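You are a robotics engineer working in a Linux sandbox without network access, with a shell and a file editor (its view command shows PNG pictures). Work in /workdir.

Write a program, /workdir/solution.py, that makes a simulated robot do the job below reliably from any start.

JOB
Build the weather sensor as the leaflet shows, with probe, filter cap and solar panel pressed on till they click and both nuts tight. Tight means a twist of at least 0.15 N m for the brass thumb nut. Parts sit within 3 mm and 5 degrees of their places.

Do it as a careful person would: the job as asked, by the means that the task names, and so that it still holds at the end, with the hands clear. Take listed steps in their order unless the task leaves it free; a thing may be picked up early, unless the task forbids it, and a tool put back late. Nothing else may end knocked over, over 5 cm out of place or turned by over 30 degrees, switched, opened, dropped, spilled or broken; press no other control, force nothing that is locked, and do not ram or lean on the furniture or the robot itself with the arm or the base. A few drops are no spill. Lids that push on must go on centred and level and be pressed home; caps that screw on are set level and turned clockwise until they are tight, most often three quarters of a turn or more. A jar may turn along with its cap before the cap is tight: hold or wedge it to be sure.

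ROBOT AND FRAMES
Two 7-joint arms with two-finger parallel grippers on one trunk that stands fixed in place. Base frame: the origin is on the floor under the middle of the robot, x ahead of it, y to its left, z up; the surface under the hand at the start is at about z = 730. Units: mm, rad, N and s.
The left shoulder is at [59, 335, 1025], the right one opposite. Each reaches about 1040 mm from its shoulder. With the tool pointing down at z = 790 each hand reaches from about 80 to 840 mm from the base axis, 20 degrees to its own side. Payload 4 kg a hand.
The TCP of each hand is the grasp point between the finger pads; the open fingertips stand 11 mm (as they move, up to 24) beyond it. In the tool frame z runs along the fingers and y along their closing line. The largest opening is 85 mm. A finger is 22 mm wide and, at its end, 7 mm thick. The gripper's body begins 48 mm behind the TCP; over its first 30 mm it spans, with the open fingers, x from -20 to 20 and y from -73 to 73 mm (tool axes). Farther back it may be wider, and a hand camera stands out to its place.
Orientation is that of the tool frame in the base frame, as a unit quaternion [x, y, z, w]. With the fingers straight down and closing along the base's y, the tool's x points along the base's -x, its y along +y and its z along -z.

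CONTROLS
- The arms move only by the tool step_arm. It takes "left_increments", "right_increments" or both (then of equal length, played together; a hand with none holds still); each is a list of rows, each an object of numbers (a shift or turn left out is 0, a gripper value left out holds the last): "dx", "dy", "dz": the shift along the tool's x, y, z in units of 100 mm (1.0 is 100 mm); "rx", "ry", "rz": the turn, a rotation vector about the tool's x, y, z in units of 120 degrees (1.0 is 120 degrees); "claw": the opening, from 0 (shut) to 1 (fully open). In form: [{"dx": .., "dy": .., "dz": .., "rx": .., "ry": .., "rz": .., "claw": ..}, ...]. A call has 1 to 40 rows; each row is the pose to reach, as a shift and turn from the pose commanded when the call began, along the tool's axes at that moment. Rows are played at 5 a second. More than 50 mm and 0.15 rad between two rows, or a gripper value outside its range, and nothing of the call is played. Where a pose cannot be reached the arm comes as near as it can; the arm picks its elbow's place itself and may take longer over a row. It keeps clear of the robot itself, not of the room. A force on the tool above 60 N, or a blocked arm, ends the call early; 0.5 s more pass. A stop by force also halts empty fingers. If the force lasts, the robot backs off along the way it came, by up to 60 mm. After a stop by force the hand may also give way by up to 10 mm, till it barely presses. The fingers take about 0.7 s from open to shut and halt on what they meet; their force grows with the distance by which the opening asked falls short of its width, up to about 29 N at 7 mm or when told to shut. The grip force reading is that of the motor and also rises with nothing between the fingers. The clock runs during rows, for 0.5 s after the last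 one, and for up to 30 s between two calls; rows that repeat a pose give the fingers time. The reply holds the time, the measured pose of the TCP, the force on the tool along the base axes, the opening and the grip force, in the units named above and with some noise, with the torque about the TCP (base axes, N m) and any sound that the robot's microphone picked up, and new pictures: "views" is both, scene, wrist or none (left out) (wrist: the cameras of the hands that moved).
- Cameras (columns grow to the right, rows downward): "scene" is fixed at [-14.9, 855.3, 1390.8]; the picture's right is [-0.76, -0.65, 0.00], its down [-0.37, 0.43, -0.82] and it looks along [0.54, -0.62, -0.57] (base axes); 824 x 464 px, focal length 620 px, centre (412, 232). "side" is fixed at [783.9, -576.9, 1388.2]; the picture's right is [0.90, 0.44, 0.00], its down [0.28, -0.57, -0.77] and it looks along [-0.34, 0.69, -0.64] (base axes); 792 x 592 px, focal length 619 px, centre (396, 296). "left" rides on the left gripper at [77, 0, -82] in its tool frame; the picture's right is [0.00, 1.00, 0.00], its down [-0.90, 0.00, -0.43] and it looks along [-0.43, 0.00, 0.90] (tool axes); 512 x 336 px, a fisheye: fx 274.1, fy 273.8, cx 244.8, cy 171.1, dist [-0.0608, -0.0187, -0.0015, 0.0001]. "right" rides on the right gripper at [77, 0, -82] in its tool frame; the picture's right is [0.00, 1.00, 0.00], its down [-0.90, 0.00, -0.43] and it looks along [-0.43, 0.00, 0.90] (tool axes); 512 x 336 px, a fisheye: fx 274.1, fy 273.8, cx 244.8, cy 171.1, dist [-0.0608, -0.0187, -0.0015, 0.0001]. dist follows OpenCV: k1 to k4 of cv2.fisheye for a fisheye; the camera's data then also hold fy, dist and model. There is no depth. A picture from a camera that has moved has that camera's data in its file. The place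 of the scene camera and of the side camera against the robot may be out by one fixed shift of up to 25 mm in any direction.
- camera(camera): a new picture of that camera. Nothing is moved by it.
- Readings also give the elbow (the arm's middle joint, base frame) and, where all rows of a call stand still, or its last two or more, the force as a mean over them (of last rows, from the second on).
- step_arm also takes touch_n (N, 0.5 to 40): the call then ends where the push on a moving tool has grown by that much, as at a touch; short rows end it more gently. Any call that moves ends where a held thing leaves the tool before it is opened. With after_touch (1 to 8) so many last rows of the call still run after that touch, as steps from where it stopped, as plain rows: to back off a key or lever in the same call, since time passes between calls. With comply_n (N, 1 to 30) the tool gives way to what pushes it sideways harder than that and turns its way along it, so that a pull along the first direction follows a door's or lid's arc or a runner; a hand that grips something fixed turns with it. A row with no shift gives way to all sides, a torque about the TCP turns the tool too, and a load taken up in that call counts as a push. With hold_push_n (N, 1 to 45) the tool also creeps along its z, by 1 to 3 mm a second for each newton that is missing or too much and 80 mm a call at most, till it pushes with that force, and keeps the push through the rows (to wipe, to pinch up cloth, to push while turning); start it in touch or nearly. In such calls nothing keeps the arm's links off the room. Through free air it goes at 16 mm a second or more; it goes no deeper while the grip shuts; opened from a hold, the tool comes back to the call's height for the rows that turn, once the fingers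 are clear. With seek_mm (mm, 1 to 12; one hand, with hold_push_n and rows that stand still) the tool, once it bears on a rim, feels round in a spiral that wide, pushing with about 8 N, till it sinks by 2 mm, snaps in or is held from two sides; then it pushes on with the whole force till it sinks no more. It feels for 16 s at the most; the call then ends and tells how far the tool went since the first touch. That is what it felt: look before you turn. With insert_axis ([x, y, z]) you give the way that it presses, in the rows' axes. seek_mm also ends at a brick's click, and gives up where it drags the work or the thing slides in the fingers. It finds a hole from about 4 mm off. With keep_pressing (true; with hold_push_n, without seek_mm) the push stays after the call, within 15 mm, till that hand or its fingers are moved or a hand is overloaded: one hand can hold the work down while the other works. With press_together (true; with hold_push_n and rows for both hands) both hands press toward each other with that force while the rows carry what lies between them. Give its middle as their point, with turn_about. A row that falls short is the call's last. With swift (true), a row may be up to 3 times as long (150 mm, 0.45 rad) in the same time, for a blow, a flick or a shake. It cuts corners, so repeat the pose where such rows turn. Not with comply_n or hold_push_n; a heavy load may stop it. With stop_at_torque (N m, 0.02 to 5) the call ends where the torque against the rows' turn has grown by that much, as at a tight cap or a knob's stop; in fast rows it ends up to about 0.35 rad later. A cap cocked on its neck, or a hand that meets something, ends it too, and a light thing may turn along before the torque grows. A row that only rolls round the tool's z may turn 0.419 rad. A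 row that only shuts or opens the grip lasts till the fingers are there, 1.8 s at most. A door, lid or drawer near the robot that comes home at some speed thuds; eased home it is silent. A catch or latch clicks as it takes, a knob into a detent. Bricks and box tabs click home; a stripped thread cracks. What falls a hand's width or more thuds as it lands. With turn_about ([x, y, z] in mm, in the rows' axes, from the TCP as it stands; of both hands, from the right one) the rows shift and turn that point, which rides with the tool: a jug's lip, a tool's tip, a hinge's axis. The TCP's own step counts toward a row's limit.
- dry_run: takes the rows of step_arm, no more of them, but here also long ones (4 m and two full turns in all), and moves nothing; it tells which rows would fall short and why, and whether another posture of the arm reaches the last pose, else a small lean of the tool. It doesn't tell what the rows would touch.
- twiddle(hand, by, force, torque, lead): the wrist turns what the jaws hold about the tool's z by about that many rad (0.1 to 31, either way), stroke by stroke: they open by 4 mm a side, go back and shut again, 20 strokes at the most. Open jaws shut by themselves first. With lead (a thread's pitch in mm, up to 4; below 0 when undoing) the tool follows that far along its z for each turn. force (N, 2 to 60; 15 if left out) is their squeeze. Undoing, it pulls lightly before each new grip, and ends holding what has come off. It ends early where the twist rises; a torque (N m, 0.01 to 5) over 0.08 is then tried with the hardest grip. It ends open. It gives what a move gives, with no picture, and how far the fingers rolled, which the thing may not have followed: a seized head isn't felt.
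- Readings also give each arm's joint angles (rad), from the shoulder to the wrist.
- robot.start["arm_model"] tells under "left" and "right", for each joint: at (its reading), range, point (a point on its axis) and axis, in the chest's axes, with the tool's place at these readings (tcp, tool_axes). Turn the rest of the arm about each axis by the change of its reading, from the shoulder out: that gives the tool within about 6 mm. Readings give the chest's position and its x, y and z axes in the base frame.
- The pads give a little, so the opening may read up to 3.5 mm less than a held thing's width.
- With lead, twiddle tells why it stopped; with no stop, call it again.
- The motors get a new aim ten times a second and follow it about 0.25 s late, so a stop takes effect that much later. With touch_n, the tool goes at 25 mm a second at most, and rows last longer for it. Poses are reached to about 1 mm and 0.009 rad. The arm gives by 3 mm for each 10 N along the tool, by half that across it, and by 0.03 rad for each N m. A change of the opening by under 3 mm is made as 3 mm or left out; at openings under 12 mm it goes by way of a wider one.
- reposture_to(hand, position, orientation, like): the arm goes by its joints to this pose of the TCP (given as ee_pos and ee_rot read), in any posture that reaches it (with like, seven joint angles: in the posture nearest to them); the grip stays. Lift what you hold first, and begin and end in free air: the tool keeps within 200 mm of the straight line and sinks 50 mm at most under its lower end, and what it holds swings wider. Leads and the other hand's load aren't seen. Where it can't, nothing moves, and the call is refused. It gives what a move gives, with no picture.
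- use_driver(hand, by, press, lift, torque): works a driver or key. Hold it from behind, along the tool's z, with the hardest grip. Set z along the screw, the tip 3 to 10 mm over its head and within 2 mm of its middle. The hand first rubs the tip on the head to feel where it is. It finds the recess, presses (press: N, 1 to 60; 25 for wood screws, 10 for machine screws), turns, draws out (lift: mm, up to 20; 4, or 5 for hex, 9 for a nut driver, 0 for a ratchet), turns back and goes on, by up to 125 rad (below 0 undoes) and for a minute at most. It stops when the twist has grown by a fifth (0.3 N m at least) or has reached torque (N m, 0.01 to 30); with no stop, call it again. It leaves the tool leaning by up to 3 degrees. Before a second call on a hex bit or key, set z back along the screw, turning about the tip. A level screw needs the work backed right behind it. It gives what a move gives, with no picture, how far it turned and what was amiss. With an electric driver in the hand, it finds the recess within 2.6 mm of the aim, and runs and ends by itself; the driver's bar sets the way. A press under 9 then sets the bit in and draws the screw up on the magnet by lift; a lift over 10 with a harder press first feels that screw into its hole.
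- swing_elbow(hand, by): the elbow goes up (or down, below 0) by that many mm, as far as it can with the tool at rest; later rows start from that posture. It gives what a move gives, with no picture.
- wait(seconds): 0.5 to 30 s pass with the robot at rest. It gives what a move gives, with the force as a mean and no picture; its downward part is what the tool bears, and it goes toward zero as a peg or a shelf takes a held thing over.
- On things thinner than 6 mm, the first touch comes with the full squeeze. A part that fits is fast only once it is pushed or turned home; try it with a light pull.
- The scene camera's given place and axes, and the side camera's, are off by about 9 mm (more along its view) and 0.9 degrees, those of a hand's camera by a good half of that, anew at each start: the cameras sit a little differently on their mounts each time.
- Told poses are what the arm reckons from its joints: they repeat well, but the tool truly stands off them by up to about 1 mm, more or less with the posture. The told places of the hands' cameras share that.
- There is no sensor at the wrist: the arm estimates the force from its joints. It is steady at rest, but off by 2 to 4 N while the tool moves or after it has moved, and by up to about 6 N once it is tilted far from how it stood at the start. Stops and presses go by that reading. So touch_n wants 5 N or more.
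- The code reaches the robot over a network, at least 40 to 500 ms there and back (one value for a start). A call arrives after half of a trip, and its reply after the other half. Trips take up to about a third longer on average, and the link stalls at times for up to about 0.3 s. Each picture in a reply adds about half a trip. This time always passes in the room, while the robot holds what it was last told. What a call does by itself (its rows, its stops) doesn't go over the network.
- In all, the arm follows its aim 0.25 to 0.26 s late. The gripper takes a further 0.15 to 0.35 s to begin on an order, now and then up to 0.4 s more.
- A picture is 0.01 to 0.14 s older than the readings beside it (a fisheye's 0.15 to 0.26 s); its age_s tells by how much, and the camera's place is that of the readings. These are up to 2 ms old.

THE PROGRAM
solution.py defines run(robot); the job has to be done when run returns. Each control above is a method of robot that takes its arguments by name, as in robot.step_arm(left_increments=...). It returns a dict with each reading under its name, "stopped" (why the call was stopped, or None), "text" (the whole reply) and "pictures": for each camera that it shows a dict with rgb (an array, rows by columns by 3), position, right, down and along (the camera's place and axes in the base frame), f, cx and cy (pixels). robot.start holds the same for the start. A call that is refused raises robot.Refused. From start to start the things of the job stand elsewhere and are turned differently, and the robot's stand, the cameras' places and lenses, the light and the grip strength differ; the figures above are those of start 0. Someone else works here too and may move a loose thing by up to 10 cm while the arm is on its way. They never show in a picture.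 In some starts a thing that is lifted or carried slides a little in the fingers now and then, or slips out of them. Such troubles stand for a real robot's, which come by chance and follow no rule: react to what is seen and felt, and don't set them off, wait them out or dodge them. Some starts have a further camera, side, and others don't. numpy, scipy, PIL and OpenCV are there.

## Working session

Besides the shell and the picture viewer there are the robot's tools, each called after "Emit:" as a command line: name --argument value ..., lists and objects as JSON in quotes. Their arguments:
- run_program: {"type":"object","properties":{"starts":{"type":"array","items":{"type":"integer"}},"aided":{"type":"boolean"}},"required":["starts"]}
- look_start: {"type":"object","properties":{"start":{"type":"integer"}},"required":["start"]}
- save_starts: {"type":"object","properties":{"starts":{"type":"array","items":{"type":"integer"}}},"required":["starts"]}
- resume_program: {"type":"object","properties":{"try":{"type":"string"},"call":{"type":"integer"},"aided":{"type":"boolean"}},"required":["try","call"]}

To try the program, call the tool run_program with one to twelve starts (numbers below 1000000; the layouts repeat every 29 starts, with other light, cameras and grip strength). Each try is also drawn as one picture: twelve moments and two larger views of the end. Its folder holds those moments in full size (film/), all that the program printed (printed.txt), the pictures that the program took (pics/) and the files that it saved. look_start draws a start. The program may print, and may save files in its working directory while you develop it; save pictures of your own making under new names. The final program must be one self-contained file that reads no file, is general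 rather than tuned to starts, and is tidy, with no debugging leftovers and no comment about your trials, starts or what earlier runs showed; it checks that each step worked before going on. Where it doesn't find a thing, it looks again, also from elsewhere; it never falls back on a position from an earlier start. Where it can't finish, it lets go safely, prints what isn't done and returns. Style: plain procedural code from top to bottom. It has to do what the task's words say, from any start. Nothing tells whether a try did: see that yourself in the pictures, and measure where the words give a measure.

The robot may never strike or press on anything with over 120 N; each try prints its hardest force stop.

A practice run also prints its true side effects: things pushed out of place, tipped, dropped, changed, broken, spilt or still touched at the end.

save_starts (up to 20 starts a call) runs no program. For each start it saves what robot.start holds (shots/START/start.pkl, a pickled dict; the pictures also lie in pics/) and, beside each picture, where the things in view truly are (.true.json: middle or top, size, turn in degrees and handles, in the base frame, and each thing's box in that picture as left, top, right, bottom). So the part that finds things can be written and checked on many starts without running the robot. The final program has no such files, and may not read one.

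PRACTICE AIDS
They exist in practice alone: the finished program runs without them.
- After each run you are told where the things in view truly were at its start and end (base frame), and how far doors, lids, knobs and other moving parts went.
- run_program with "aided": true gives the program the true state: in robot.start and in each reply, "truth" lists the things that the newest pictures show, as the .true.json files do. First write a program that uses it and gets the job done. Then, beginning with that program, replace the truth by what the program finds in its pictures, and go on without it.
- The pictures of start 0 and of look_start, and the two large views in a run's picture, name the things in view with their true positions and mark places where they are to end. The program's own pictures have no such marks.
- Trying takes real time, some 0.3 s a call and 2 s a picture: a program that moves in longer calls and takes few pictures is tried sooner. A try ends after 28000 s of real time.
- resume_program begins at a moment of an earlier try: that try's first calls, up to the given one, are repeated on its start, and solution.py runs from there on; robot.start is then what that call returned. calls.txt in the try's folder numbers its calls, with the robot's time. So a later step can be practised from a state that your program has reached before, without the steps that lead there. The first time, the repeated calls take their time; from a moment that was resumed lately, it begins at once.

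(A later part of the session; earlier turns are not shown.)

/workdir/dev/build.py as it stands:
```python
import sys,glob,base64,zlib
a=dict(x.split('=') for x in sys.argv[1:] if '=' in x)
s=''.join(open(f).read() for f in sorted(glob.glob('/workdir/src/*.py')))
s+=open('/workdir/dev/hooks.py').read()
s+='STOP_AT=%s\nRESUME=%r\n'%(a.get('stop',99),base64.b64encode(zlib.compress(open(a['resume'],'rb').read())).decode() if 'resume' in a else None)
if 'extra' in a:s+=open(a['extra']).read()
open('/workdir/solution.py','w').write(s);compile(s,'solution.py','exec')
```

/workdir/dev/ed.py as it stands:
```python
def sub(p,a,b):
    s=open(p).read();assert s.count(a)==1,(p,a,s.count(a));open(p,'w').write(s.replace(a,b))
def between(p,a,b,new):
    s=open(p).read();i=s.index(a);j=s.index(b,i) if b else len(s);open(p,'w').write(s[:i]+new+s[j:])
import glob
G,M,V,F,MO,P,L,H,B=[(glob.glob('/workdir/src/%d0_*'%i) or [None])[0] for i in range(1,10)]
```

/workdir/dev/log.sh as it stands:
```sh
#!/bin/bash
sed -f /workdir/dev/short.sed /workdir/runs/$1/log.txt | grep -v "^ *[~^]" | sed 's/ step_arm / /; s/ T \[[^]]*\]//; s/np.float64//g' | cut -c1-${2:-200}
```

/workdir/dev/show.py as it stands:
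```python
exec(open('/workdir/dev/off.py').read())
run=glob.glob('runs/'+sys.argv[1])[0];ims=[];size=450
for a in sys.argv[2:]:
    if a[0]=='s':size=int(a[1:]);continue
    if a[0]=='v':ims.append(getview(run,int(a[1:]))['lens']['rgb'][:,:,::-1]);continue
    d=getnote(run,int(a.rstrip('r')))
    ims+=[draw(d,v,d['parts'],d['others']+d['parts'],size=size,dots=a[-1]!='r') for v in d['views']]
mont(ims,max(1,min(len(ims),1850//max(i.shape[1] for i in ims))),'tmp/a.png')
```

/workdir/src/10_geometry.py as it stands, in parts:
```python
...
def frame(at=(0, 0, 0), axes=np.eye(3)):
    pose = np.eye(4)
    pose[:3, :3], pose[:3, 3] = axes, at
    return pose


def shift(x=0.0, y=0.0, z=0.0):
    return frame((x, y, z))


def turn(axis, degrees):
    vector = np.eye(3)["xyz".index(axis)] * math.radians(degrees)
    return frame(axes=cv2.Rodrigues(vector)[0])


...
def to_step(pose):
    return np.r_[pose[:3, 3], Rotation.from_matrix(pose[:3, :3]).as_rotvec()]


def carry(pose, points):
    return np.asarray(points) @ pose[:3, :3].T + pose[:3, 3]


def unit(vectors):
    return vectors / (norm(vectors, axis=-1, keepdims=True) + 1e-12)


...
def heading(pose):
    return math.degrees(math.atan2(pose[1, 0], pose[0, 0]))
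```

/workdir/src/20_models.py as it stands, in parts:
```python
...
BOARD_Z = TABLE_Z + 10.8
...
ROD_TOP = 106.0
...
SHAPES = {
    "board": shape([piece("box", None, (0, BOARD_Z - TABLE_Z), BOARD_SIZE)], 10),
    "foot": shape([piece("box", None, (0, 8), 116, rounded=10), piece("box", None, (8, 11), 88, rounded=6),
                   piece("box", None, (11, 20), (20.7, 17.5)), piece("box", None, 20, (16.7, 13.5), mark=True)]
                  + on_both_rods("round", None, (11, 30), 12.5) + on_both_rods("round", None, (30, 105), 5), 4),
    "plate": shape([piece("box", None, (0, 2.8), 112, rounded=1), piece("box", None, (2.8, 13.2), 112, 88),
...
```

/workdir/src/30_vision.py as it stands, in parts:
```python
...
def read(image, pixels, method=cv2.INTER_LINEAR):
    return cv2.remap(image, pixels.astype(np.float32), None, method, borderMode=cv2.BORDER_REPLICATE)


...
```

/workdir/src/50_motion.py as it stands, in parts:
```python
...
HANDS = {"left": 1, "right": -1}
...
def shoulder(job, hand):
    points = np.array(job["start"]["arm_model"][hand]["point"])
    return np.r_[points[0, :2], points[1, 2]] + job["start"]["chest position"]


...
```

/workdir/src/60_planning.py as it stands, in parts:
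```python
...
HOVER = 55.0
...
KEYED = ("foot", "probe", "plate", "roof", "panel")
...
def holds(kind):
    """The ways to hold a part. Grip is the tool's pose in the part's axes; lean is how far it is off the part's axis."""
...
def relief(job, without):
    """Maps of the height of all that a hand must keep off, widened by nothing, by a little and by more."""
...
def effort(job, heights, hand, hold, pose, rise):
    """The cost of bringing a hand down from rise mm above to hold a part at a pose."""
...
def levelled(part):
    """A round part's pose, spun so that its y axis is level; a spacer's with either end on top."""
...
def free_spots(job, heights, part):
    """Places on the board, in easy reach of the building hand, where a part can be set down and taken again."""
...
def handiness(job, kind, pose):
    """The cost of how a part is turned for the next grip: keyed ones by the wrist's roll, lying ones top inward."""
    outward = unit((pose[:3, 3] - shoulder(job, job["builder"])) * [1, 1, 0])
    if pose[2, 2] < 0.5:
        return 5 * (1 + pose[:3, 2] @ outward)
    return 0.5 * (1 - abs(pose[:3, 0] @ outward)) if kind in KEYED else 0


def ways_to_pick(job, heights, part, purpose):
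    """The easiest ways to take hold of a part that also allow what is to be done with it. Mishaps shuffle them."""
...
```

```bash
cd /workdir && python - <<'E'
exec(open('dev/ed.py').read())
between(P,'def handiness(','# ------------','''def ways_to_pick(job, heights, part, purpose, count=200):
    """The easiest ways to take hold of a part that also allow what is to be done with it. Mishaps shuffle them."""
    picks, chance = [], np.random.default_rng(job["mishaps"])
    for hold, pose in itertools.product(holds(part["kind"]), levelled(part)):
        fits = {"seat": hold["square"], "stand": abs(hold["lean"]) <= 60, "lie": abs(hold["lean"]) > 45}[purpose]
        _, askew, pointing = pose[2] @ hold["grip"][:, :3]
        if fits and abs(askew) < 0.22 + 0.05 * job["mishaps"] and pointing < -0.45 and len(picks) < count:
            for hand in [job["builder"]] if purpose == "seat" else HANDS:
                cost = hold["cost"] + 8 * abs(askew) + effort(job, heights, hand, hold, pose, HOVER)
                cost += max(0, job["mishaps"] - 1) * chance.random()
                picks += [dict(hand=hand, hold=hold, pose=pose, cost=cost)] if cost < math.inf else []
    return sorted(picks, key=lambda pick: pick["cost"])[:60]


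def goals(job, heights, part, seat, purpose):
    """The poses that a part may be brought to for a purpose, each with the cost of going on from there."""
    kind = part["kind"]
    if purpose == "seat":
        return [] if seat is None else [(seat @ turn("z", yaw), 0) for yaw in range(0, 360, 180 if kind in KEYED else 15)]
    tipped, found = turn("y", 51 if kind == "panel" else 90) @ frame(-SHAPES[kind]["middle"]), []
    for rank, spot in enumerate(free_spots(job, heights, part)):
        for yaw in [heading(part["pose"])] if kind == "foot" else range(0, 360, 30):
            pose = shift(*spot, BOARD_Z) @ turn("z", yaw)
            onward = (1 - abs(pose[:2, 0] @ unit(spot - shoulder(job, job["builder"])[:2]))) * (kind in KEYED) / 2
            if purpose == "lie":
                pose = pose @ shift(z=-carry(tipped, SHAPES[kind]["hull"])[:, 2].min()) @ tipped
                picks = ways_to_pick(job, heights, dict(part, pose=pose), "stand", 6)
                onward = picks[0]["cost"] if picks else 30
            found.append((pose, rank + onward))
    return found


def plan(job, part, seat, given=None):
    """The best hand, hold and goal for a part: its seat if one grip gets it there, or else a better place to lie."""
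    heights, best = relief(job, part), dict(cost=math.inf)
    for purpose in ("seat", "stand", "lie"):
        picks = [dict(given, cost=0)] if given else ways_to_pick(job, heights, part, purpose)
        for pick, (goal, onward) in itertools.product(picks, picks and goals(job, heights, part, seat, purpose)):
            for spin in (-pick["hold"]["yaw"], 180 - pick["hold"]["yaw"]) if purpose == "lie" else (0,):
                pose, cost = goal @ turn("z", spin), pick["cost"] + onward
                if cost < best["cost"]:
                    above = max(50, (BOARD_Z + ROD_TOP + 14 - pose[2, 3]) * (purpose == "seat"))
                    cost += effort(job, heights, pick["hand"], pick["hold"], shift(z=1.5) @ pose, above)
                if cost < best["cost"]:
                    cost += 0.3 * norm(to_step(inv(pick["pose"]) @ pose)[3:])
                    best = min(best, dict(pick, cost=cost, goal=pose), key=lambda way: way["cost"])
        if best["cost"] < math.inf:
            return dict(best, purpose=purpose)
    return None


''')
E
(python dev/t25.py 0 > tmp/o1.txt 2>&1 & python dev/t25.py 1 > tmp/o2.txt 2>&1; wait); cat tmp/o1.txt tmp/o2.txt | sort -n | grep '\['
```

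```text
0 [panel t52 r lie L-90 c8>[600. -51.]][panel t51 r stand L30 c5>[607. -55.]] 11s
1 [cap t95 l stand L60 c17>[611. 330.]]..... 13s
3 FOOT 709 [-31.   4.]..... 14s
5 [spacer t89 r stand L-30 c8>[497. -46.]].. 10s
6 [probe t90 l stand L52 c9>[726. 370.]].... 11s
8 ..[panel t25 r stand L0 c3>[ 566. -110.]] 10s
10 [cap t89 r lie L90 c13>[ 576. -113.]][cap t90 l stand L-30 c6>[ 571. -105.]]...... 16s
11 [cap t89 r stand L52 c12>[496. -60.]][spacer t90 r lie L90 c13>[504.  70.]][spacer t90 l stand L60 c8>[496.  75.]].. 12s
12 .....[nut t7 l seat L0 c7>[663. 269.]]. 14s
16 [probe t92 l lie L-90 c6>[599. 381.]][probe t90 l stand L-52 c6>[577. 381.]].... 13s
19 [spacer t90 l stand L-30 c9>[ 496. -125.]]. 11s
20 [cap t92 l lie L-120 c14>[506. 325.]][cap t90 l lie L-90 c6>[506. 325.]][cap t90 l lie L-90 c6>[506. 325.]][cap t90 l lie L-90 c6>[506. 325.]][cap t90 l lie L-90 c6>[506. 325.]]cap LOOP[spacer t89 r stand L-30 c9>[ 506. -115.]]..[nut t178 r lie L-120 c13>[502. -99.]][nut t90 l stand L-30 c6>[496. -95.]].. 17s
21 [probe t89 l lie L-90 c6>[518. 376.]][probe t90 l lie L-90 c6>[518. 376.]][probe t90 l lie L-90 c6>[518. 376.]][probe t90 l lie L-90 c6>[518. 376.]][probe t90 l lie L-90 c6>[518. 376.]]probe LOOP[cap t89 l stand L52 c7>[ 536. -119.]]... 15s
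23 [spacer t90 l stand L60 c9>[496. -95.]]..... 11s
25 [probe t90 l stand L52 c6>[571. 480.]]. 10s
26 ...[nut t55 r stand L-20 c5>[ 556. -105.]]. 11s
27 ....[spacer t90 r stand L60 c12>[596. -80.]].... 15s
28 [probe t91 l stand L-52 c8>[691. 375.]].[spacer t92 l stand L-30 c7>[596. 265.]]..[spacer t90 r stand L60 c7>[596. -70.]][roof t0 l stand L30 c8>[726. 265.]]. 14sTraceback (most recent call last):
  File "<stdin>", line 2, in <module>
  File "<string>", line 4, in between
ValueError: substring not found
```

```bash
cd /workdir && python - <<'E'
exec(open('dev/ed.py').read())
between(P,'def handiness(',None,'''def ways_to_pick(job, heights, part, purpose, count=200):
    """The easiest ways to take hold of a part that also allow what is to be done with it. Mishaps shuffle them."""
    picks, chance = [], np.random.default_rng(job["mishaps"])
    for hold, pose in itertools.product(holds(part["kind"]), levelled(part)):
        fits = {"seat": hold["square"], "stand": abs(hold["lean"]) <= 60, "lie": abs(hold["lean"]) > 45}[purpose]
        _, askew, pointing = pose[2] @ hold["grip"][:, :3]
        if fits and abs(askew) < 0.22 + 0.05 * job["mishaps"] and pointing < -0.45 and len(picks) < count:
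            for hand in [job["builder"]] if purpose == "seat" else HANDS:
                cost = hold["cost"] + 8 * abs(askew) + effort(job, heights, hand, hold, pose, HOVER)
                cost += max(0, job["mishaps"] - 1) * chance.random()
                picks += [dict(hand=hand, hold=hold, pose=pose, cost=cost)] if cost < math.inf else []
    return sorted(picks, key=lambda pick: pick["cost"])[:60]


def goals(job, heights, part, seat, purpose):
    """The poses that a part may be brought to for a purpose, each with the cost of going on from there."""
    kind = part["kind"]
    if purpose == "seat":
        return [] if seat is None else [(seat @ turn("z", yaw), 0) for yaw in range(0, 360, 180 if kind in KEYED else 15)]
    tipped, found = turn("y", 51 if kind == "panel" else 90) @ frame(-SHAPES[kind]["middle"]), []
    for rank, spot in enumerate(free_spots(job, heights, part)):
        for yaw in [heading(part["pose"])] if kind == "foot" else range(0, 360, 30):
            pose = shift(*spot, BOARD_Z) @ turn("z", yaw)
            onward = (1 - abs(pose[:2, 0] @ unit(spot - shoulder(job, job["builder"])[:2]))) * (kind in KEYED) / 2
            if purpose == "lie":
                pose = pose @ shift(z=-carry(tipped, SHAPES[kind]["hull"])[:, 2].min()) @ tipped
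                picks = ways_to_pick(job, heights, dict(part, pose=pose), "stand", 6)
                onward = picks[0]["cost"] if picks else 30
            found.append((pose, rank + onward))
    return found


def plan(job, part, seat, given=None):
    """The best hand, hold and goal for a part: its seat if one grip gets it there, or else a better place to lie."""
    heights, best = relief(job, part), dict(cost=math.inf)
    for purpose in ("seat", "stand", "lie"):
        picks = [dict(given, cost=0)] if given else ways_to_pick(job, heights, part, purpose)
        for pick, (goal, onward) in itertools.product(picks, picks and goals(job, heights, part, seat, purpose)):
            for spin in (-pick["hold"]["yaw"], 180 - pick["hold"]["yaw"]) if purpose == "lie" else (0,):
                pose, cost = goal @ turn("z", spin), pick["cost"] + onward
                if cost < best["cost"]:
                    above = max(50, (BOARD_Z + ROD_TOP + 14 - pose[2, 3]) * (purpose == "seat"))
                    cost += effort(job, heights, pick["hand"], pick["hold"], shift(z=1.5) @ pose, above)
                if cost < best["cost"]:
                    cost += 0.3 * norm(to_step(inv(pick["pose"]) @ pose)[3:])
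                    best = min(best, dict(pick, cost=cost, goal=pose), key=lambda way: way["cost"])
        if best["cost"] < math.inf:
            return dict(best, purpose=purpose)
    return None


''')
E
(python dev/t25.py 0 > tmp/o1.txt 2>&1 & python dev/t25.py 1 > tmp/o2.txt 2>&1; wait); cat tmp/o1.txt tmp/o2.txt | sort -n | grep '\['
```

```text
0 [panel t52 r lie L-90 c10>[ 575. -110.]] 10s
1 [cap t95 l stand L60 c17>[611. 330.]]..... 12s
3 FOOT 709 [-31.   4.]..... 10s
5 [spacer t89 r stand L-30 c8>[497. -46.]].. 9s
6 [probe t90 l stand L52 c9>[726. 370.]].... 10s
8 ..[panel t25 r stand L0 c3>[ 566. -110.]] 9s
10 [cap t89 r lie L90 c17>[ 579. -110.]][cap t90 l stand L-30 c6>[ 571. -105.]]...... 19s
11 [cap t89 r stand L52 c12>[496. -60.]][spacer t90 l lie L90 c19>[492.  67.]][spacer t90 l stand L38 c7>[496.  75.]].. 16s
12 .....[nut t7 l seat L0 c7>[663. 269.]]. 10s
16 [probe t92 l lie L-90 c10>[599. 381.]][probe t90 l stand L-52 c6>[577. 381.]].... 15s
19 [spacer t90 l stand L-30 c9>[ 496. -125.]]. 10s
20 [cap t92 l lie L-120 c15>[ 486. -155.]][cap t90 r stand L52 c6>[ 496. -155.]][spacer t89 l stand L-30 c9>[496. 265.]]..[nut t178 r lie L-120 c18>[502. -99.]][nut t90 l stand L-30 c6>[496. -95.]].. 21s
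21 [probe t89 l lie L-90 c11>[578. 376.]][probe t90 l stand L-52 c6>[551. 376.]][cap t89 l stand L52 c7>[ 536. -119.]]... 15s
23 [spacer t90 l stand L60 c9>[496. -95.]]..... 11s
25 [probe t90 l stand L52 c6>[571. 480.]]. 8s
26 ...[nut t55 r stand L-20 c5>[ 556. -105.]]. 10s
27 ....[spacer t90 r stand L60 c12>[596. -80.]].... 13s
28 [probe t91 l stand L-52 c8>[691. 375.]].[spacer t92 l stand L-30 c7>[596. 265.]]..[spacer t90 r stand L60 c7>[596. -70.]][roof t0 l stand L30 c8>[726. 265.]]. 13s
```

```bash
cd /workdir && python dev/build.py && python dev/lint.py
```

```text
shadows piece shape
shadows shape middle
shadows in_sight spread
shadows effort rise
unused top set()
```

Emit:
run_program --starts '[78,86,58,61]'

```text
start 78: the program ran to its end; ended at 1064 s after 431 calls; force stops 0; side effects: weather nut1 is still touched; picture: runs/016_start78/film.png
truly, at the start (base frame, mm): shield foot middle [563.0, 85.0, 794.0], turned -90.0 degrees; louvre plate middle [601.0, 239.0, 752.0], turned 17.0 degrees; louvre spacer middle [451.0, -7.0, 739.0], turned -67.0 degrees; louvre spacer middle [773.0, 212.0, 750.0], turned 166.0 degrees; louvre plate middle [526.0, 506.0, 749.0], turned -86.0 degrees; louvre spacer middle [498.0, -49.0, 750.0], turned 59.0 degrees; louvre spacer middle [578.0, 5.0, 750.0], turned 15.0 degrees; louvre plate middle [693.0, 410.0, 752.0], turned -110.0 degrees; louvre spacer middle [445.0, 74.0, 736.0], turned -80.0 degrees; louvre spacer middle [546.0, -16.0, 750.0], turned 6.0 degrees; shield roof middle [704.0, -15.0, 754.0], turned -93.0 degrees; humidity probe middle [469.0, 176.0, 763.0], turned 41.0 degrees; filter cap middle [448.0, -204.0, 738.0], turned -91.0 degrees; brass thumb nut middle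 [526.0, -225.0, 748.0], turned -132.0 degrees; brass thumb nut middle [426.0, 34.0, 737.0], turned -84.0 degrees; solar panel middle [736.0, -143.0, 752.0], turned 16.0 degrees
truly, at the end (base frame, mm): shield foot middle [564.0, 85.0, 794.0], turned -90.0 degrees; louvre plate middle [564.0, 85.0, 771.0], turned -90.0 degrees; louvre spacer middle [563.0, 51.0, 803.0], turned -67.0 degrees; louvre spacer middle [563.0, 120.0, 823.0], turned 161.0 degrees; louvre plate middle [564.0, 85.0, 812.0], turned -90.0 degrees; louvre spacer middle [564.0, 119.0, 803.0], turned 60.0 degrees; louvre spacer middle [564.0, 51.0, 782.0], turned 18.0 degrees; louvre plate middle [564.0, 85.0, 792.0], turned -90.0 degrees; louvre spacer middle [564.0, 51.0, 823.0], turned -123.0 degrees; louvre spacer middle [564.0, 119.0, 782.0], turned 20.0 degrees; shield roof middle [564.0, 85.0, 834.0], turned -90.0 degrees; humidity probe middle [564.0, 85.0, 774.0], turned -91.0 degrees; filter cap middle [564.0, 85.0, 795.0], turned 3.0 degrees; brass thumb nut middle [526.0, -225.0, 748.0], turned -132.0 degrees; brass thumb nut middle [498.0, -92.0, 1057.0], turned -120.0 degrees; solar panel middle [736.0, -143.0, 752.0], turned 16.0 degrees
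Trying again: the probe sits askew between the fingers.
Trying again: the probe is not where it was.
Trying again: the probe sits askew between the fingers.
Trying again: the probe is not where it was.
Trying again: it found no way there; nothing moved.
Trying again: it found no way there; nothing moved.
Trying again: it found no way there; nothing moved.
Trying again: it found no way there; nothing moved.
Trying again: it found no way there; nothing moved.
Trying again: it found no way there; nothing moved.
Trying again: it found no way there; nothing moved.
Trying again: it found no way there; nothing moved.
Trying again: it found no way there; nothing moved.
Stopped, as too much went wrong. Not done: nut, nut, panel.
The hands are not clear: it found no way there; nothing moved.
END riders 12 t 1063.1 real 1720

start 86: the program ran to its end; ended at 476 s after 214 calls; force stops 0; side effects: weather spacer20 is still touched; picture: runs/016_start86/film.png
truly, at the start (base frame, mm): shield foot middle [663.0, 85.0, 794.0], turned -90.0 degrees; louvre plate middle [663.0, 260.0, 752.0], turned -87.0 degrees; louvre spacer middle [562.0, 10.0, 750.0], turned 75.0 degrees; louvre spacer middle [864.0, -104.0, 750.0], turned 118.0 degrees; louvre plate middle [591.0, 447.0, 752.0], turned -144.0 degrees; louvre spacer middle [584.0, -76.0, 750.0], turned 86.0 degrees; louvre spacer middle [681.0, -6.0, 750.0], turned 147.0 degrees; louvre plate middle [811.0, 311.0, 752.0], turned -173.0 degrees; louvre spacer middle [549.0, 108.0, 736.0], turned -89.0 degrees; louvre spacer middle [532.0, -215.0, 736.0], turned 93.0 degrees; shield roof middle [774.0, -107.0, 754.0], turned 87.0 degrees; humidity probe middle [526.0, 221.0, 738.0], turned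 -90.0 degrees; filter cap middle [629.0, -222.0, 751.0], turned 170.0 degrees; brass thumb nut middle [590.0, -139.0, 748.0], turned 48.0 degrees; brass thumb nut middle [524.0, 29.0, 737.0], turned 129.0 degrees; solar panel middle [768.0, -240.0, 752.0], turned -71.0 degrees
truly, at the end (base frame, mm): shield foot middle [662.0, 85.0, 794.0], turned -90.0 degrees; louvre plate middle [661.0, 86.0, 771.0], turned -90.0 degrees; louvre spacer middle [562.0, 10.0, 750.0], turned 75.0 degrees; louvre spacer middle [864.0, -104.0, 750.0], turned 118.0 degrees; louvre plate middle [591.0, 447.0, 752.0], turned -144.0 degrees; louvre spacer middle [584.0, -76.0, 750.0], turned 86.0 degrees; louvre spacer middle [662.0, 51.0, 782.0], turned 141.0 degrees; louvre plate middle [811.0, 311.0, 752.0], turned -173.0 degrees; louvre spacer middle [548.0, 108.0, 1055.0], turned -89.0 degrees; louvre spacer middle [532.0, -215.0, 736.0], turned 93.0 degrees; shield roof middle [774.0, -107.0, 754.0], turned 87.0 degrees; humidity probe middle [662.0, 85.0, 774.0], turned -90.0 degrees; filter cap middle [662.0, 85.0, 795.0], turned 170.0 degrees; brass thumb nut middle [590.0, -139.0, 748.0], turned 48.0 degrees; brass thumb nut middle [524.0, 29.0, 737.0], turned 129.0 degrees; solar panel middle [768.0, -240.0, 752.0], turned -71.0 degrees
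Trying again: a move was stopped: stopped in row 3 (left hand): the held thing left the tool; the commanded pose is now the measured one.
Trying again: it found no way there; nothing moved.
Trying again: it found no way there; nothing moved.
Trying again: it found no way there; nothing moved.
Trying again: it found no way there; nothing moved.
Trying again: it found no way there; nothing moved.
Trying again: it found no way there; nothing moved.
Trying again: it found no way there; nothing moved.
Trying again: it found no way there; nothing moved.
Trying again: it found no way there; nothing moved.
Stopped, as too much went wrong. Not done: spacer, plate, spacer, spacer, plate, spacer, spacer, roof, nut, nut, panel.
The hands are not clear: it found no way there; nothing moved.
END riders 4 t 475.5 real 798

start 58: the program ran to its end; ended at 953 s after 323 calls; force stops 0; side effects: none; picture: runs/016_start58/film.png
truly, at the start (base frame, mm): shield foot middle [563.0, 135.0, 794.0], turned -90.0 degrees; louvre plate middle [563.0, 310.0, 752.0], turned -87.0 degrees; louvre spacer middle [538.0, 213.0, 750.0], turned -7.0 degrees; louvre spacer middle [590.0, -32.0, 750.0], turned -105.0 degrees; louvre plate middle [540.0, 550.0, 750.0], turned 122.0 degrees; louvre spacer middle [459.0, 50.0, 750.0], turned -67.0 degrees; louvre spacer middle [577.0, 31.0, 750.0], turned 77.0 degrees; louvre plate middle [703.0, 385.0, 752.0], turned -85.0 degrees; louvre spacer middle [526.0, -60.0, 750.0], turned -141.0 degrees; louvre spacer middle [485.0, 102.0, 750.0], turned 155.0 degrees; shield roof middle [703.0, 35.0, 754.0], turned -93.0 degrees; humidity probe middle [446.0, 277.0, 752.0], turned 63.0 degrees; filter cap middle [463.0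, -178.0, 751.0], turned -101.0 degrees; brass thumb nut middle [493.0, -143.0, 748.0], turned 175.0 degrees; brass thumb nut middle [616.0, -100.0, 748.0], turned -96.0 degrees; solar panel middle [805.0, -134.0, 744.0], turned -40.0 degrees
truly, at the end (base frame, mm): shield foot middle [563.0, 135.0, 794.0], turned -90.0 degrees; louvre plate middle [563.0, 310.0, 752.0], turned -87.0 degrees; louvre spacer middle [538.0, 213.0, 750.0], turned -7.0 degrees; louvre spacer middle [590.0, -32.0, 750.0], turned -105.0 degrees; louvre plate middle [540.0, 550.0, 750.0], turned 122.0 degrees; louvre spacer middle [459.0, 50.0, 750.0], turned -67.0 degrees; louvre spacer middle [577.0, 31.0, 750.0], turned 77.0 degrees; louvre plate middle [703.0, 385.0, 752.0], turned -85.0 degrees; louvre spacer middle [526.0, -60.0, 750.0], turned -141.0 degrees; louvre spacer middle [485.0, 102.0, 750.0], turned 155.0 degrees; shield roof middle [703.0, 35.0, 754.0], turned -93.0 degrees; humidity probe middle [563.0, 135.0, 774.0], turned 89.0 degrees; filter cap middle [567.0, 129.0, 801.0], turned -104.0 degrees; brass thumb nut middle [493.0, -143.0, 748.0], turned 175.0 degrees; brass thumb nut middle [616.0, -100.0, 748.0], turned -96.0 degrees; solar panel middle [805.0, -134.0, 744.0], turned -40.0 degrees
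Trying again: the probe sits askew between the fingers.
Trying again: the probe sits askew between the fingers.
Trying again: the probe is not where it was.
Stopped, as a part was not found. Not done: cap, plate, spacer, spacer, plate, spacer, spacer, plate, spacer, spacer, roof, nut, nut, panel.
END riders 1 t 953.4 real 1552

start 61: the program ran to its end; ended at 1599 s after 681 calls; force stops 0; side effects: none; picture: runs/016_start61/film.png
truly, at the start (base frame, mm): shield foot middle [717.0, 157.0, 794.0], turned -44.0 degrees; louvre plate middle [613.0, 310.0, 752.0], turned -87.0 degrees; louvre spacer middle [667.0, -123.0, 750.0], turned -40.0 degrees; louvre spacer middle [662.0, 36.0, 750.0], turned 11.0 degrees; louvre plate middle [599.0, 551.0, 750.0], turned 11.0 degrees; louvre spacer middle [484.0, 119.0, 739.0], turned -15.0 degrees; louvre spacer middle [650.0, -11.0, 750.0], turned 170.0 degrees; louvre plate middle [753.0, 385.0, 752.0], turned -85.0 degrees; louvre spacer middle [467.0, 10.0, 739.0], turned -108.0 degrees; louvre spacer middle [496.0, 70.0, 739.0], turned 75.0 degrees; shield roof middle [755.0, -10.0, 754.0], turned -177.0 degrees; humidity probe middle [489.0, 332.0, 752.0], turned 47.0 degrees; filter cap middle [653.0, -199.0, 751.0], turned 16.0 degrees; brass thumb nut middle [575.0, -182.0, 748.0], turned -123.0 degrees; brass thumb nut middle [511.0, -62.0, 748.0], turned -124.0 degrees; solar panel middle [729.0, -189.0, 752.0], turned -171.0 degrees
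truly, at the end (base frame, mm): shield foot middle [671.0, 167.0, 794.0], turned -38.0 degrees; louvre plate middle [671.0, 167.0, 771.0], turned -37.0 degrees; louvre spacer middle [644.0, 188.0, 823.0], turned -34.0 degrees; louvre spacer middle [698.0, 147.0, 782.0], turned 13.0 degrees; louvre plate middle [671.0, 167.0, 812.0], turned -38.0 degrees; louvre spacer middle [644.0, 188.0, 803.0], turned -7.0 degrees; louvre spacer middle [644.0, 188.0, 782.0], turned 174.0 degrees; louvre plate middle [670.0, 167.0, 792.0], turned -38.0 degrees; louvre spacer middle [698.0, 147.0, 823.0], turned -109.0 degrees; louvre spacer middle [697.0, 147.0, 803.0], turned 79.0 degrees; shield roof middle [671.0, 168.0, 834.0], turned 143.0 degrees; humidity probe middle [671.0, 167.0, 774.0], turned -37.0 degrees; filter cap middle [671.0, 167.0, 795.0], turned 16.0 degrees; brass thumb nut middle [644.0, 188.0, 842.0], turned -161.0 degrees; brass thumb nut middle [698.0, 147.0, 848.0], turned -122.0 degrees; solar panel middle [729.0, -189.0, 752.0], turned -171.0 degrees
Trying again: the probe sits askew between the fingers.
Trying again: the spacer is not where it was.
Trying again: the foot is not where it was.
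Trying again: the foot is not where it was.
Stopped, as a part was not found. Not done: nut, panel.
END riders 13 t 1599.1 real 3252
```

```bash
cd /workdir; dev/log.sh 016_start78 170 | grep -v "^  foot\|^  on seat\|^  grasp\|^  down" | head -150
```

```text
stock roof:0:0.74 plate:0:0.87 plate:0:0.86 plate:8:0.72 panel:0:0.75 nut:0:0.86 nut:180:0.67 cap:87:0.43 probe:0:0.57 spacer:0:0.74 spacer:0:0.72 spacer:0:0.71 spacer:0:
STEP 0 probe call 38 t 87.0 real 214
 PLAN probe [469. 176. 763.] tilt 0 left seat lean 0 cost 0.9
 inspect probe 0.48 -0.1 -0.2 0 0 0 1.7 n1
 grasp 15.5 0.1 0.2 0.5 0.1 -0.1 0
 grip 0.48 -0.1 0.2 0 0.1 0 0.4 n2
 foot 0.62 1 -0.4 0.1 0 0 0 -0.1 n3
 grip 0.48 4.1 -0.1 7.9 0.3 7.2 -9.2 n4
PRINT Trying again: the probe sits askew between the fingers.
 set down False 0 0.2 3.0 0.2 -0.1 0
 PLAN probe [ 546. -104. 763.] tilt 0 left seat lean 0 cost 0.2
 inspect probe 0.08 -3.5 3.2 0 0 0 46.5 n5
PRINT Trying again: the probe is not where it was.
 search probe .
 search probe [(array([547., -97., 763.]), 0, (0.4))] . n6
 PLAN probe [547. -97. 763.] tilt 0 left seat lean 0 cost 0.7
 inspect probe 0.40 0.6 1.6 0 0 0 -70.3 n7
 PLAN probe [546. -98. 763.] tilt 0 left seat lean 0 cost 0.5
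 inspect probe 0.43 0.1 -0.1 0 0 0 1.0 n8
 grasp 15.5 0.1 0.2 0 0.1 -0.1 0.1
 grip 0.48 -0.1 0.3 0 0.1 -0.1 -0.2 n9
 foot 0.68 1 0 0.1 0 0 0 0.1 n10
 grip 0.49 2.1 -0.8 4.4 0.6 8.4 -5.4 n11
PRINT Trying again: the probe sits askew between the fingers.
 set down False 0.7 -0.2 3.5 -0.1 0.1 0.2
 PLAN probe [ 546. -104. 763.] tilt 0 left seat lean 0 cost 0.4
 inspect probe 0.19 1.4 0.5 -0.3 0 0 -2.5 n12
PRINT Trying again: the probe is not where it was.
 search probe .
 search probe [(array([547., -99., 762.]), 0, (0.4))] . n13
 PLAN probe [547. -99. 762.] tilt 0 left seat lean 0 cost 2.1
 inspect probe 0.40 -1.1 0.1 0.3 0 0 50.3 n14
 PLAN probe [ 546. -100. 763.] tilt 0 left seat lean 0 cost 2.9
 inspect probe 0.43 -0.2 0.1 0 0 0 0.5 n15
 grasp 15.5 0 -0.4 -0.1 -0.2 0 0
 grip 0.51 0 0.1 0 0 0 0.8 n16
 foot 0.74 1 0.2 -0.2 0 0 0 -0.2 n17
 grip 0.39 0.4 0.3 0 0 0 -3.5 n18
 foot 0.61 1 -0.1 -0.4 0 -0.1 0 0.1 n19
 ! 138 t470.2 STOP r7 touch F [0.2, 1.2, 2.0] op 15.5
 down True 7.3 of 9
 ! 139 t473.2 heard: snap F [-2.8, 1.5, 19.7] op 15.5
 pressed -0.2
 foot 0.63 1 0.3 0.3 0 0 0 0.2 n20
 on seat 0.52 0 0 -0.9 0 -0.2 -0.2 n21
STEP 1 cap call 141 t 477.3 real 786
 PLAN cap [ 449. -204. 737.] tilt 87 left stand lean 52 cost 6.8
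 inspect cap 0.57 -0.9 -0.7 0.7 -0.7 4.3 -1.1 n22
 grasp 15.8 0 -0.1 0 0 0.2 -0.1
 ! 154 t514.8 STOP r11 touch F [-0.3, 0.9, 4.1] op 15.8
 set down True 0.6 -0.6 -0.5 -0.1 -0.1 0
 PLAN cap [ 496. -154. 751.] tilt 0 left seat lean 0 cost 1.1
 inspect cap 0.71 0.7 0.2 0 0 0 0 n23
 grasp 15.8 0.1 -0.3 -0.1 0.1 -0.2 0.3
 grip 0.64 -0.3 0.3 0 0 0.2 0 n24
 foot 0.67 1 -0.5 -0.2 0 0 0 -0.3 n25
 grip 0.58 0 -0.1 0 0 0.2 0 n26
 foot 0.66 1 0.2 0.2 0 0 0 0 n27
 ! 172 t547.8 STOP r14 touch F [-1.0, 0.9, 1.6] op 15.8
 down True 1.0 of 11.5
 ! 173 t550.7 heard: snap F [-2.6, 0.8, 17.1] op 15.8
 pressed -10.7
 foot 0.66 1 0.1 0.1 0 0 0 0.1 n28
 on seat 0.74 0.2 0.2 -0.4 0.2 0.8 0 n29
STEP 2 plate call 175 t 554.2 real 905
 PLAN plate [600. 239. 752.] tilt 0 left seat lean 0 cost 1.2
 inspect plate 0.79 0.1 -0.6 0.1 0 0 0 n30
 grasp 61.1 -0.3 -0.2 0.1 -0.2 0.1 0.2
 grip 0.69 -0.2 0.2 0.2 0 -0.1 -0.1 n31
 ! 187 t582.4 STOP r28 touch F [-1.4, 0.2, 3.0] op 61.1
 down True -0.7 of 76.0
 foot 0.70 1 -0.1 -0.4 -0.1 0 0 -0.1 n32
 on seat 0.77 0 0.1 -0.3 0.1 -0.2 -0.1 n33
STEP 3 spacer call 189 t 585.7 real 949
 PLAN spacer [578. 5. 750.] tilt 0 left seat lean 0 cost 3.1
 inspect spacer 0.73 0 -0.1 0 0 0 0 n34
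 grasp 12.9 0.1 -0.1 0.4 -0.1 0.1 0.2
 grip 0.58 -0.1 0.2 0 0 -0.1 0 n35
 foot 0.69 1 0 -0.2 0 0 0 0 n36
 ! 201 t607.3 STOP r25 touch F [-2.3, 2.2, 4.0] op 12.9
 down True 0.5 of 73.5
 foot 0.68 1 -0.1 0.1 0 0 0 0 n37
 on seat 0.65 0.3 -0.4 0.3 0 0.1 0 n38
STEP 4 spacer call 203 t 610.4 real 992
 PLAN spacer [546. -16. 750.] tilt 0 left seat lean 0 cost 1.6
 inspect spacer 0.76 0.1 -0.4 0 0 0 0 n39
 grasp 12.9 0 0.1 0.2 0.1 -0.1 0.2
 grip 0.65 -0.8 0.3 0 0 0 0 n40
 foot 0.68 1 0.2 -0.1 0.1 0 0 0.2 n41
 ! 216 t629.0 STOP r8 touch F [-1.0, -0.7, 1.3] op 12.9
 down True 71.8 of 73.5
 ! 217 t636.6 STOP went [-0.5, 0.6, -71.9] | r15 sank F [-0.6, -0.1, 2.5] op 12.9
 sought 0.1
 foot 0.69 1 -0.1 -0.2 0 0 0 -0.1 n42
 on seat 0.66 -0.1 -0.5 0.2 0.3 0.1 0 n43
STEP 5 plate call 219 t 639.9 real 1046
 PLAN plate [693. 410. 752.] tilt 0 left seat lean 0 cost 1.4
 inspect plate 0.81 -0.2 -0.2 0 0 0 0.1 n44
 grasp 60.7 -0.2 -0.1 0.3 0.1 -0.1 0
 grip 0.67 0.1 0.2 0.2 -0.1 -0.1 0.1 n45
 ! 233 t668.5 STOP r24 touch F [-0.5, -0.7, 2.7] op 60.7
 down True -0.2 of 55.5
 foot 0.70 1 -0.2 0.5 -0.1 0 0 0.1 n46
 on seat 0.74 -0.5 0 -0.9 0.3 0 -0.1 n47
STEP 6 spacer call 235 t 671.9 real 1100
 PLAN spacer [445. 74. 736.] tilt 89 left stand lean -30 cost 8.9
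 inspect spacer 0.62 -0.4 -0.1 0 -1.3 0.7 -10.8 n48
 grasp 12.9 0.1 -0.2 0.2 0.2 0.1 0
 ! 248 t721.4 STOP r11 touch F [-1.9, -0.5, 4.0] op 12.9
 set down True -0.4 0.2 -0.2 0.1 -0.1 -0.1
 PLAN spacer [451. -7. 739.] tilt 0 left seat lean 0 cost 5.0
 inspect spacer 0.70 -0.2 -0.5 0 0 0 0 n49
 grasp 12.5 -0.5 -0.1 0.2 -0.1 -0.1 0
 grip 0.72 0 0.3 0 0 0 0 n50
 foot 0.62 1 -0.3 0 0 0 0 0 n51
 ! 264 t748.0 STOP r22 touch F [-0.1, 0.7, 3.9] op 12.5
 down True 0.6 of 53.0
 foot 0.60 1 0.2 0.1 0 0 0 -0.1 n52
 on seat 0.71 -0.1 -0.2 1.2 0.3 0.3 0 n53
STEP 7 spacer call 266 t 751.1 real 1229
 PLAN spacer [498. -49. 750.] tilt 0 left seat lean 0 cost 1.5
 inspect spacer 0.72 -0.6 -0.2 0 0 0 0 n54
 grasp 12.9 0 0.5 0.6 0.2 -0.2 0
 grip 0.69 -0.4 0.2 0 0 0 0 n55
 foot 0.68 1 0.2 -0.3 0 0 0 0 n56
 ! 280 t773.1 STOP r21 touch F [-0.7, -0.3, 2.3] op 12.9
 down True 1.0 of 53.0
 foot 0.68 1 -0.1 -0.2 0 0 0 0 n57
 on seat 0.68 0.6 -0.1 1.5 0.1 0.2 0 n58
STEP 8 plate call 282 t 776.2 real 1277
 PLAN plate [526. 505. 749.] tilt 8 left seat lean 0 cost 1.6
 inspect plate 0.77 -0.1 -0.2 0 -0.3 0.3 0 n59
 grasp 61.1 0.1 0.2 0 -0.1 -0.2 -0.2
 grip 0.64 0.2 0.1 0 0.1 0 0.1 n60
 ! 296 t806.6 STOP r19 touch F [-0.7, -0.6, 2.1] op 61.1
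 down True -0.7 of 35.0
 foot 0.62 1 0.1 -0.3 0 0 0 0.1 n61
 on seat 0.72 -0.4 0 -0.5 0.2 0 -0.1 n62
STEP 9 spacer call 298 t 809.6 real 1338
 PLAN spacer [496. 266. 750.] tilt 0 left seat lean 0 cost 1.5
 inspect spacer 0.72 0 -0.5 0 0 0 0 n63
 grasp 12.5 -0.3 0.3 0.5 -0.2 -0.1 0.1
 grip 0.62 -0.1 0.3 0 0 0 0 n64
 foot 0.64 1 -0.4 0.2 0 0 0 -0.1 n65
 ! 310 t835.3 STOP r18 touch F [-0.7, -0.3, 3.0] op 12.5
 down True 0.5 of 32.5
 foot 0.61 1 0.4 -0.1 0 0 0 0.1 n66
 on seat 0.66 0.3 -0.1 0.6 -0.2 0.5 0 n67
STEP 10 spacer call 312 t 838.3 real 1406
 PLAN spacer [772. 212. 750.] tilt 0 left stand lean 52 cost 5.3
```

```bash
cd /workdir && dev/log.sh 016_start78 170 | sed -n '/STEP 12/,$p' | head -12; echo; dev/log.sh 016_start86 170 | grep -v "^ foot\|^ on seat\|^ grasp\|^ down\|touch" | head -42; echo; dev/log.sh 016_start58 170 | head -70
```

```text
STEP 12 nut call 374 t 959.4 real 1599
 PLAN nut [426. 34. 737.] tilt 180 right lie lean -120 cost 17.3
 inspect nut 0.62 0.1 -0.1 0 0 0 0.1 n79
 grasp 22.1 -0.1 -0.1 -0.4 0 -0.2 0.2
 set down False -0.1 -0.1 -0.8 0 -0.1 -0.1
 PLAN nut [496. -94. 752.] tilt 90 left stand lean -30 cost 5.6
 inspect nut 0.55 0.8 2.3 0.5 0.3 -0.2 7.5 n80
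 grasp 22.8 -0.1 -0.2 -0.2 0 -0.2 0
 ! 403 reposture_to REFUSED it found no way there; nothing moved
 ! 404 reposture_to REFUSED it found no way there; nothing moved
PRINT Trying again: it found no way there; nothing moved.
 ! 406 reposture_to REFUSED it found no way there; nothing moved

stock roof:0:0.65 plate:0:0.87 plate:0:0.81 plate:2:0.76 panel:0:0.61 nut:0:0.83 nut:0:0.81 cap:0:0.68 probe:90:0.61 spacer:0:0.70 spacer:0:0.70 spacer:91:0.61 spacer:0:0
STEP 0 probe call 38 t 102.1 real 254
 PLAN probe [525. 220. 738.] tilt 90 left stand lean -52 cost 7.9
 inspect probe 0.55 -0.1 -1.9 -0.1 0.9 0.3 -0.9 n1
 set down True -0.3 0.6 -0.4 0 0.1 -0.1
 PLAN probe [692. 375. 763.] tilt 0 left seat lean 0 cost 0.3
 inspect probe 0.45 0.9 0.3 0.4 0 0 -91.8 n2
 PLAN probe [692. 376. 763.] tilt 0 left seat lean 0 cost 0.6
 inspect probe 0.47 0.1 -0.2 0 0 0 1.3 n3
 grip 0.51 0.2 0.4 0 0.1 -0.2 -0.8 n4
 grip 0.56 0.5 0 0 0 -0.1 -2.5 n6
 pressed 2.3
 ! 76 t235.7 STOP went [-0.5, -0.7, -0.1] | r12 sank F [2.6, 0.6, 1.6] op 15.6
 sought 2.3
 ! 83 t249.8 heard: snap F [-5.6, 2.7, 31.0] op 0.0
 pushed -0.6 True
STEP 1 cap call 84 t 251.2 real 463
 PLAN cap [ 629. -222. 750.] tilt 0 right stand lean 0 cost 0.0
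 inspect cap 0.69 0.8 -0.7 0 0 0 0 n10
 set down False 0.6 0.1 -0.2 0 0.1 0.2
 PLAN cap [622. -30. 751.] tilt 0 left seat lean 0 cost 1.1
 inspect cap 0.73 -1.4 -0.8 0 0 0 0 n11
 ! 108 t297.0 STOP r3 the held thing left the tool F [0.9, 0.6, 1.0] op 0.0
PRINT Trying again: a move was stopped: r3 the held thing left the tool.
 search cap [(array([623., -29., 753.]), 0, (0.69))] . n15
 PLAN cap [623. -29. 753.] tilt 0 left seat lean 0 cost 1.1
 inspect cap 0.72 0.2 0.8 0 0 0 1.0 n16
 grip 0.70 0.6 0.3 0 0 0.2 0 n17
 grip 0.61 0 0.1 0 0 0.2 0 n19
 ! 141 t366.6 heard: snap F [0.1, 1.7, 19.9] op 15.6
 pressed 2.0
STEP 2 plate call 143 t 370.2 real 644
 PLAN plate [663. 260. 752.] tilt 0 left seat lean 0 cost 0.8
 inspect plate 0.79 0.2 -0.3 0.2 0 0 0.1 n23
 grip 0.65 0.1 0.3 0.3 0 -0.1 0 n24
STEP 3 spacer call 159 t 399.6 real 685
 PLAN spacer [680. -6. 750.] tilt 0 left seat lean 0 cost 3.3
 inspect spacer 0.74 0.6 -0.1 0 0 0 0 n27
 grip 0.72 -0.4 0.4 0 0 0 0 n28
STEP 4 spacer call 175 t 429.4 real 727
 PLAN spacer [548. 108. 736.] tilt 92 left stand lean -30 cost 7.1
 inspect spacer 0.61 1.9 0 -0.2 -0.3 -1.7 -0.1 n32

stock roof:0:0.75 plate:0:0.83 plate:0:0.81 plate:7:0.68 panel:51:0.60 nut:0:0.84 nut:0:0.84 cap:0:0.67 probe:0:0.62 spacer:0:0.77 spacer:0:0.77 spacer:0:0.73 spacer:0:0.
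STEP 0 probe call 38 t 95.1 real 251
 PLAN probe [446. 277. 752.] tilt 0 left seat lean 0 cost 0.7
 inspect probe 0.45 0 0 0 0 0 -2.3 n1
 grasp 15.6 -0.1 -0.2 0 -0.1 -0.1 0.1
 grip 0.44 -0.1 0.1 0 0.1 -0.3 -1.8 n2
 foot 0.65 1 -0.2 0.7 0 0 0 0.1 n3
 grip 0.48 5.1 -0.3 4.8 -0.2 -0.8 12.7 n4
 foot 0.56 2 0 -0.5 0 0 0 0 n5
 ! 55 t163.9 STOP r9 touch F [-0.1, -1.0, 0.6] op 15.6
 down True 4.9 of 9
 pressed 4.3
 ! 57 t183.8 went [0.3, -2.0, -0.3] F [3.5, 1.7, 7.5] op 15.6
 sought 4.0
 grip 0.26 -2.4 0.4 -1.0 0 1.5 -9.9 n6
 foot 0.62 1 -0.1 -0.6 0 0 0 -0.1 n7
 grip 0.50 -1.9 -0.2 -2.7 0.1 6.0 -5.5 n8
PRINT Trying again: the probe sits askew between the fingers.
 set down False 0.7 -0.6 0.9 -0.2 -0.1 -0.2
 PLAN probe [702. 266. 763.] tilt 0 left seat lean 0 cost 0.5
 inspect probe 0.47 3.3 -0.5 0 0 0 -3.5 n9
 PLAN probe [700. 268. 763.] tilt 0 left seat lean 0 cost 0.5
 inspect probe 0.42 -0.1 -0.1 0 0 0 0.1 n10
 grasp 15.6 -0.1 0.2 0.1 0.1 -0.1 0
 grip 0.44 0.4 0 0 0 -0.1 -1.3 n11
 foot 0.67 1 -0.4 0.6 0 0 0 0.1 n12
 grip 0.38 2.5 -0.1 5.5 0.6 7.5 -10.1 n13
PRINT Trying again: the probe sits askew between the fingers.
 set down False 0 -0.2 2.9 -0.2 0 -0.1
 PLAN probe [717. 246. 763.] tilt 0 left seat lean 0 cost 0.5
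 inspect probe 0.18 -0.3 0 -0.6 -1.2 2.3 -87.8 n14
PRINT Trying again: the probe is not where it was.
 search probe .
 search probe [(array([718., 251., 763.]), 0, (0.36))] . n15
 PLAN probe [718. 251. 763.] tilt 0 left seat lean 0 cost 6.2
 inspect probe 0.39 -0.1 -0.2 0 0 0 79.6 n16
 PLAN probe [718. 251. 763.] tilt 0 left seat lean 0 cost 0.5
 inspect probe 0.37 -0.3 0.3 0 0 0 0.3 n17
 grasp 15.6 -0.2 -0.3 0.4 0.1 -0.1 0.1
 grip 0.46 0 -0.1 0 0 -0.3 3.0 n18
 foot 0.64 1 0.1 0.2 0 0 0 0 n19
 grip 0.41 0.2 0.1 0 0 0.1 -3.9 n20
 foot 0.58 2 0.2 -0.3 0 0 0 0 n21
 ! 127 t412.7 STOP r8 touch F [0.5, -0.5, -0.1] op 15.6
 down True 8.1 of 9
 ! 128 t415.7 heard: snap F [2.0, -2.1, 7.2] op 15.6
 pressed 0.3
 foot 0.59 1 0.2 0 0 0 0 -0.1 n22
 on seat 0.44 0.2 0.4 -0.5 0.4 0 0 n23
STEP 1 cap call 130 t 419.9 real 729
 PLAN cap [ 463. -177. 750.] tilt 0 left seat lean 0 cost 1.1
 inspect cap 0.65 0.2 -0.3 0 0 0 0 n24
 grasp 16.0 -0.1 -0.2 0.1 0 0.2 0.1
 grip 0.59 -0.7 0.1 0 0 0.2 0 n25
 foot 0.63 1 0.2 0.1 0 0 0 -0.1 n26
 grip 0.52 -0.3 0 0 0 0.1 0 n27
 foot 0.63 1 -0.2 0.2 0 0 0 -0.1 n28
 ! 146 t449.0 STOP r7 touch F [0.1, 0.0, 0.8] op 16.0
 down True 10.8 of 11.5
 pressed 1.4
 ! 148 t461.8 STOP went [1.1, -3.2, -1.0] | r12 sank F [0.9, -0.9, 1.4] op 15.6
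 sought 0.3
 foot 0.55 4 0 -0.2 0 0 0 0 n29
 on seat 0.19 0.6 0 -2.9 -0.1 0.1 0 n30
 on seat 0.21 0.6 0.3 10.1 0 0 0 n31
 foot 0.53 4 0.5 0.6 0 0 0 0.1 n32
 on seat 0.14 0.2 -0.2 7.2 0 0.2 0 n33
 on seat 0.15 0.3 -0.1 8.1 -0.2 0.2 0 n34
 search cap .
 search cap .
```

```bash
cd /workdir && python dev/show.py 016_start78 2 4 4r 11 18 26 29 s400 && cp tmp/a.png tmp/b.png && python dev/show.py 016_start58 4 4r 27 27r 28 30r 33r s400; head -c 1500 runs/016_start58/calls.txt; sed -n 144,150p runs/016_start58/calls.txt
```

```text
1 4.3 s reposture_to
2 8.1 s reposture_to
3 10.7 s reposture_to
4 11.5 s step_arm
5 13.6 s reposture_to
6 14.4 s step_arm
7 17.6 s reposture_to
8 18.5 s step_arm
9 20.9 s reposture_to
10 21.8 s step_arm
11 25.0 s reposture_to
12 25.9 s step_arm
13 28.5 s reposture_to
14 30.1 s step_arm
15 34.0 s reposture_to
16 34.9 s step_arm
17 36.8 s reposture_to
18 37.6 s step_arm
19 39.6 s reposture_to
20 40.4 s step_arm
21 42.5 s reposture_to
22 43.3 s step_arm
23 47.1 s reposture_to
24 48.0 s step_arm
25 52.4 s reposture_to
26 53.2 s step_arm
27 55.9 s reposture_to
28 56.8 s step_arm
29 59.5 s reposture_to
30 60.4 s step_arm
31 78.7 s reposture_to
32 80.5 s step_arm
33 81.5 s step_arm
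34 86.6 s reposture_to
35 87.6 s step_arm
36 88.6 s step_arm
37 94.1 s reposture_to
38 95.1 s step_arm
39 126.0 s step_arm
40 130.6 s reposture_to
41 131.5 s step_arm
42 136.7 s reposture_to
43 138.4 s step_arm
44 139.7 s step_arm
45 142.4 s step_arm
46 144.0 s step_arm
47 145.3 s step_arm
48 146.6 s step_arm
49 149.8 s reposture_to
50 151.1 s step_arm
51 153.2 s step_arm
52 158.1 s step_arm
53 160.4 s step_arm
54 161.5 s step_arm
55 163.9 s step_arm
56 166.9 s step_arm
57 183.8 s step_arm
58 185.2 s step_arm
59 186.4 s reposture_to
60 187.6 s step_arm
61 189.7 s step_arm
62 194.5 s step_arm
63 196.8 s wait
64 198.7 s step_arm
65 201.6 s reposture_to
66 203.2 s step_arm
67 206.1 s step_arm
68 207.5 s step_arm
69 208.8 s step_arm
70 210.6 s step_arm
71 216.3 s reposture_to
72 218.2 s step_arm
73 223.4 s re144 445.8 s step_arm
145 446.8 s step_arm
146 449.0 s step_arm
147 452.0 s step_arm
148 461.8 s step_arm
149 463.5 s step_arm
150 465.4 s step_arm
```

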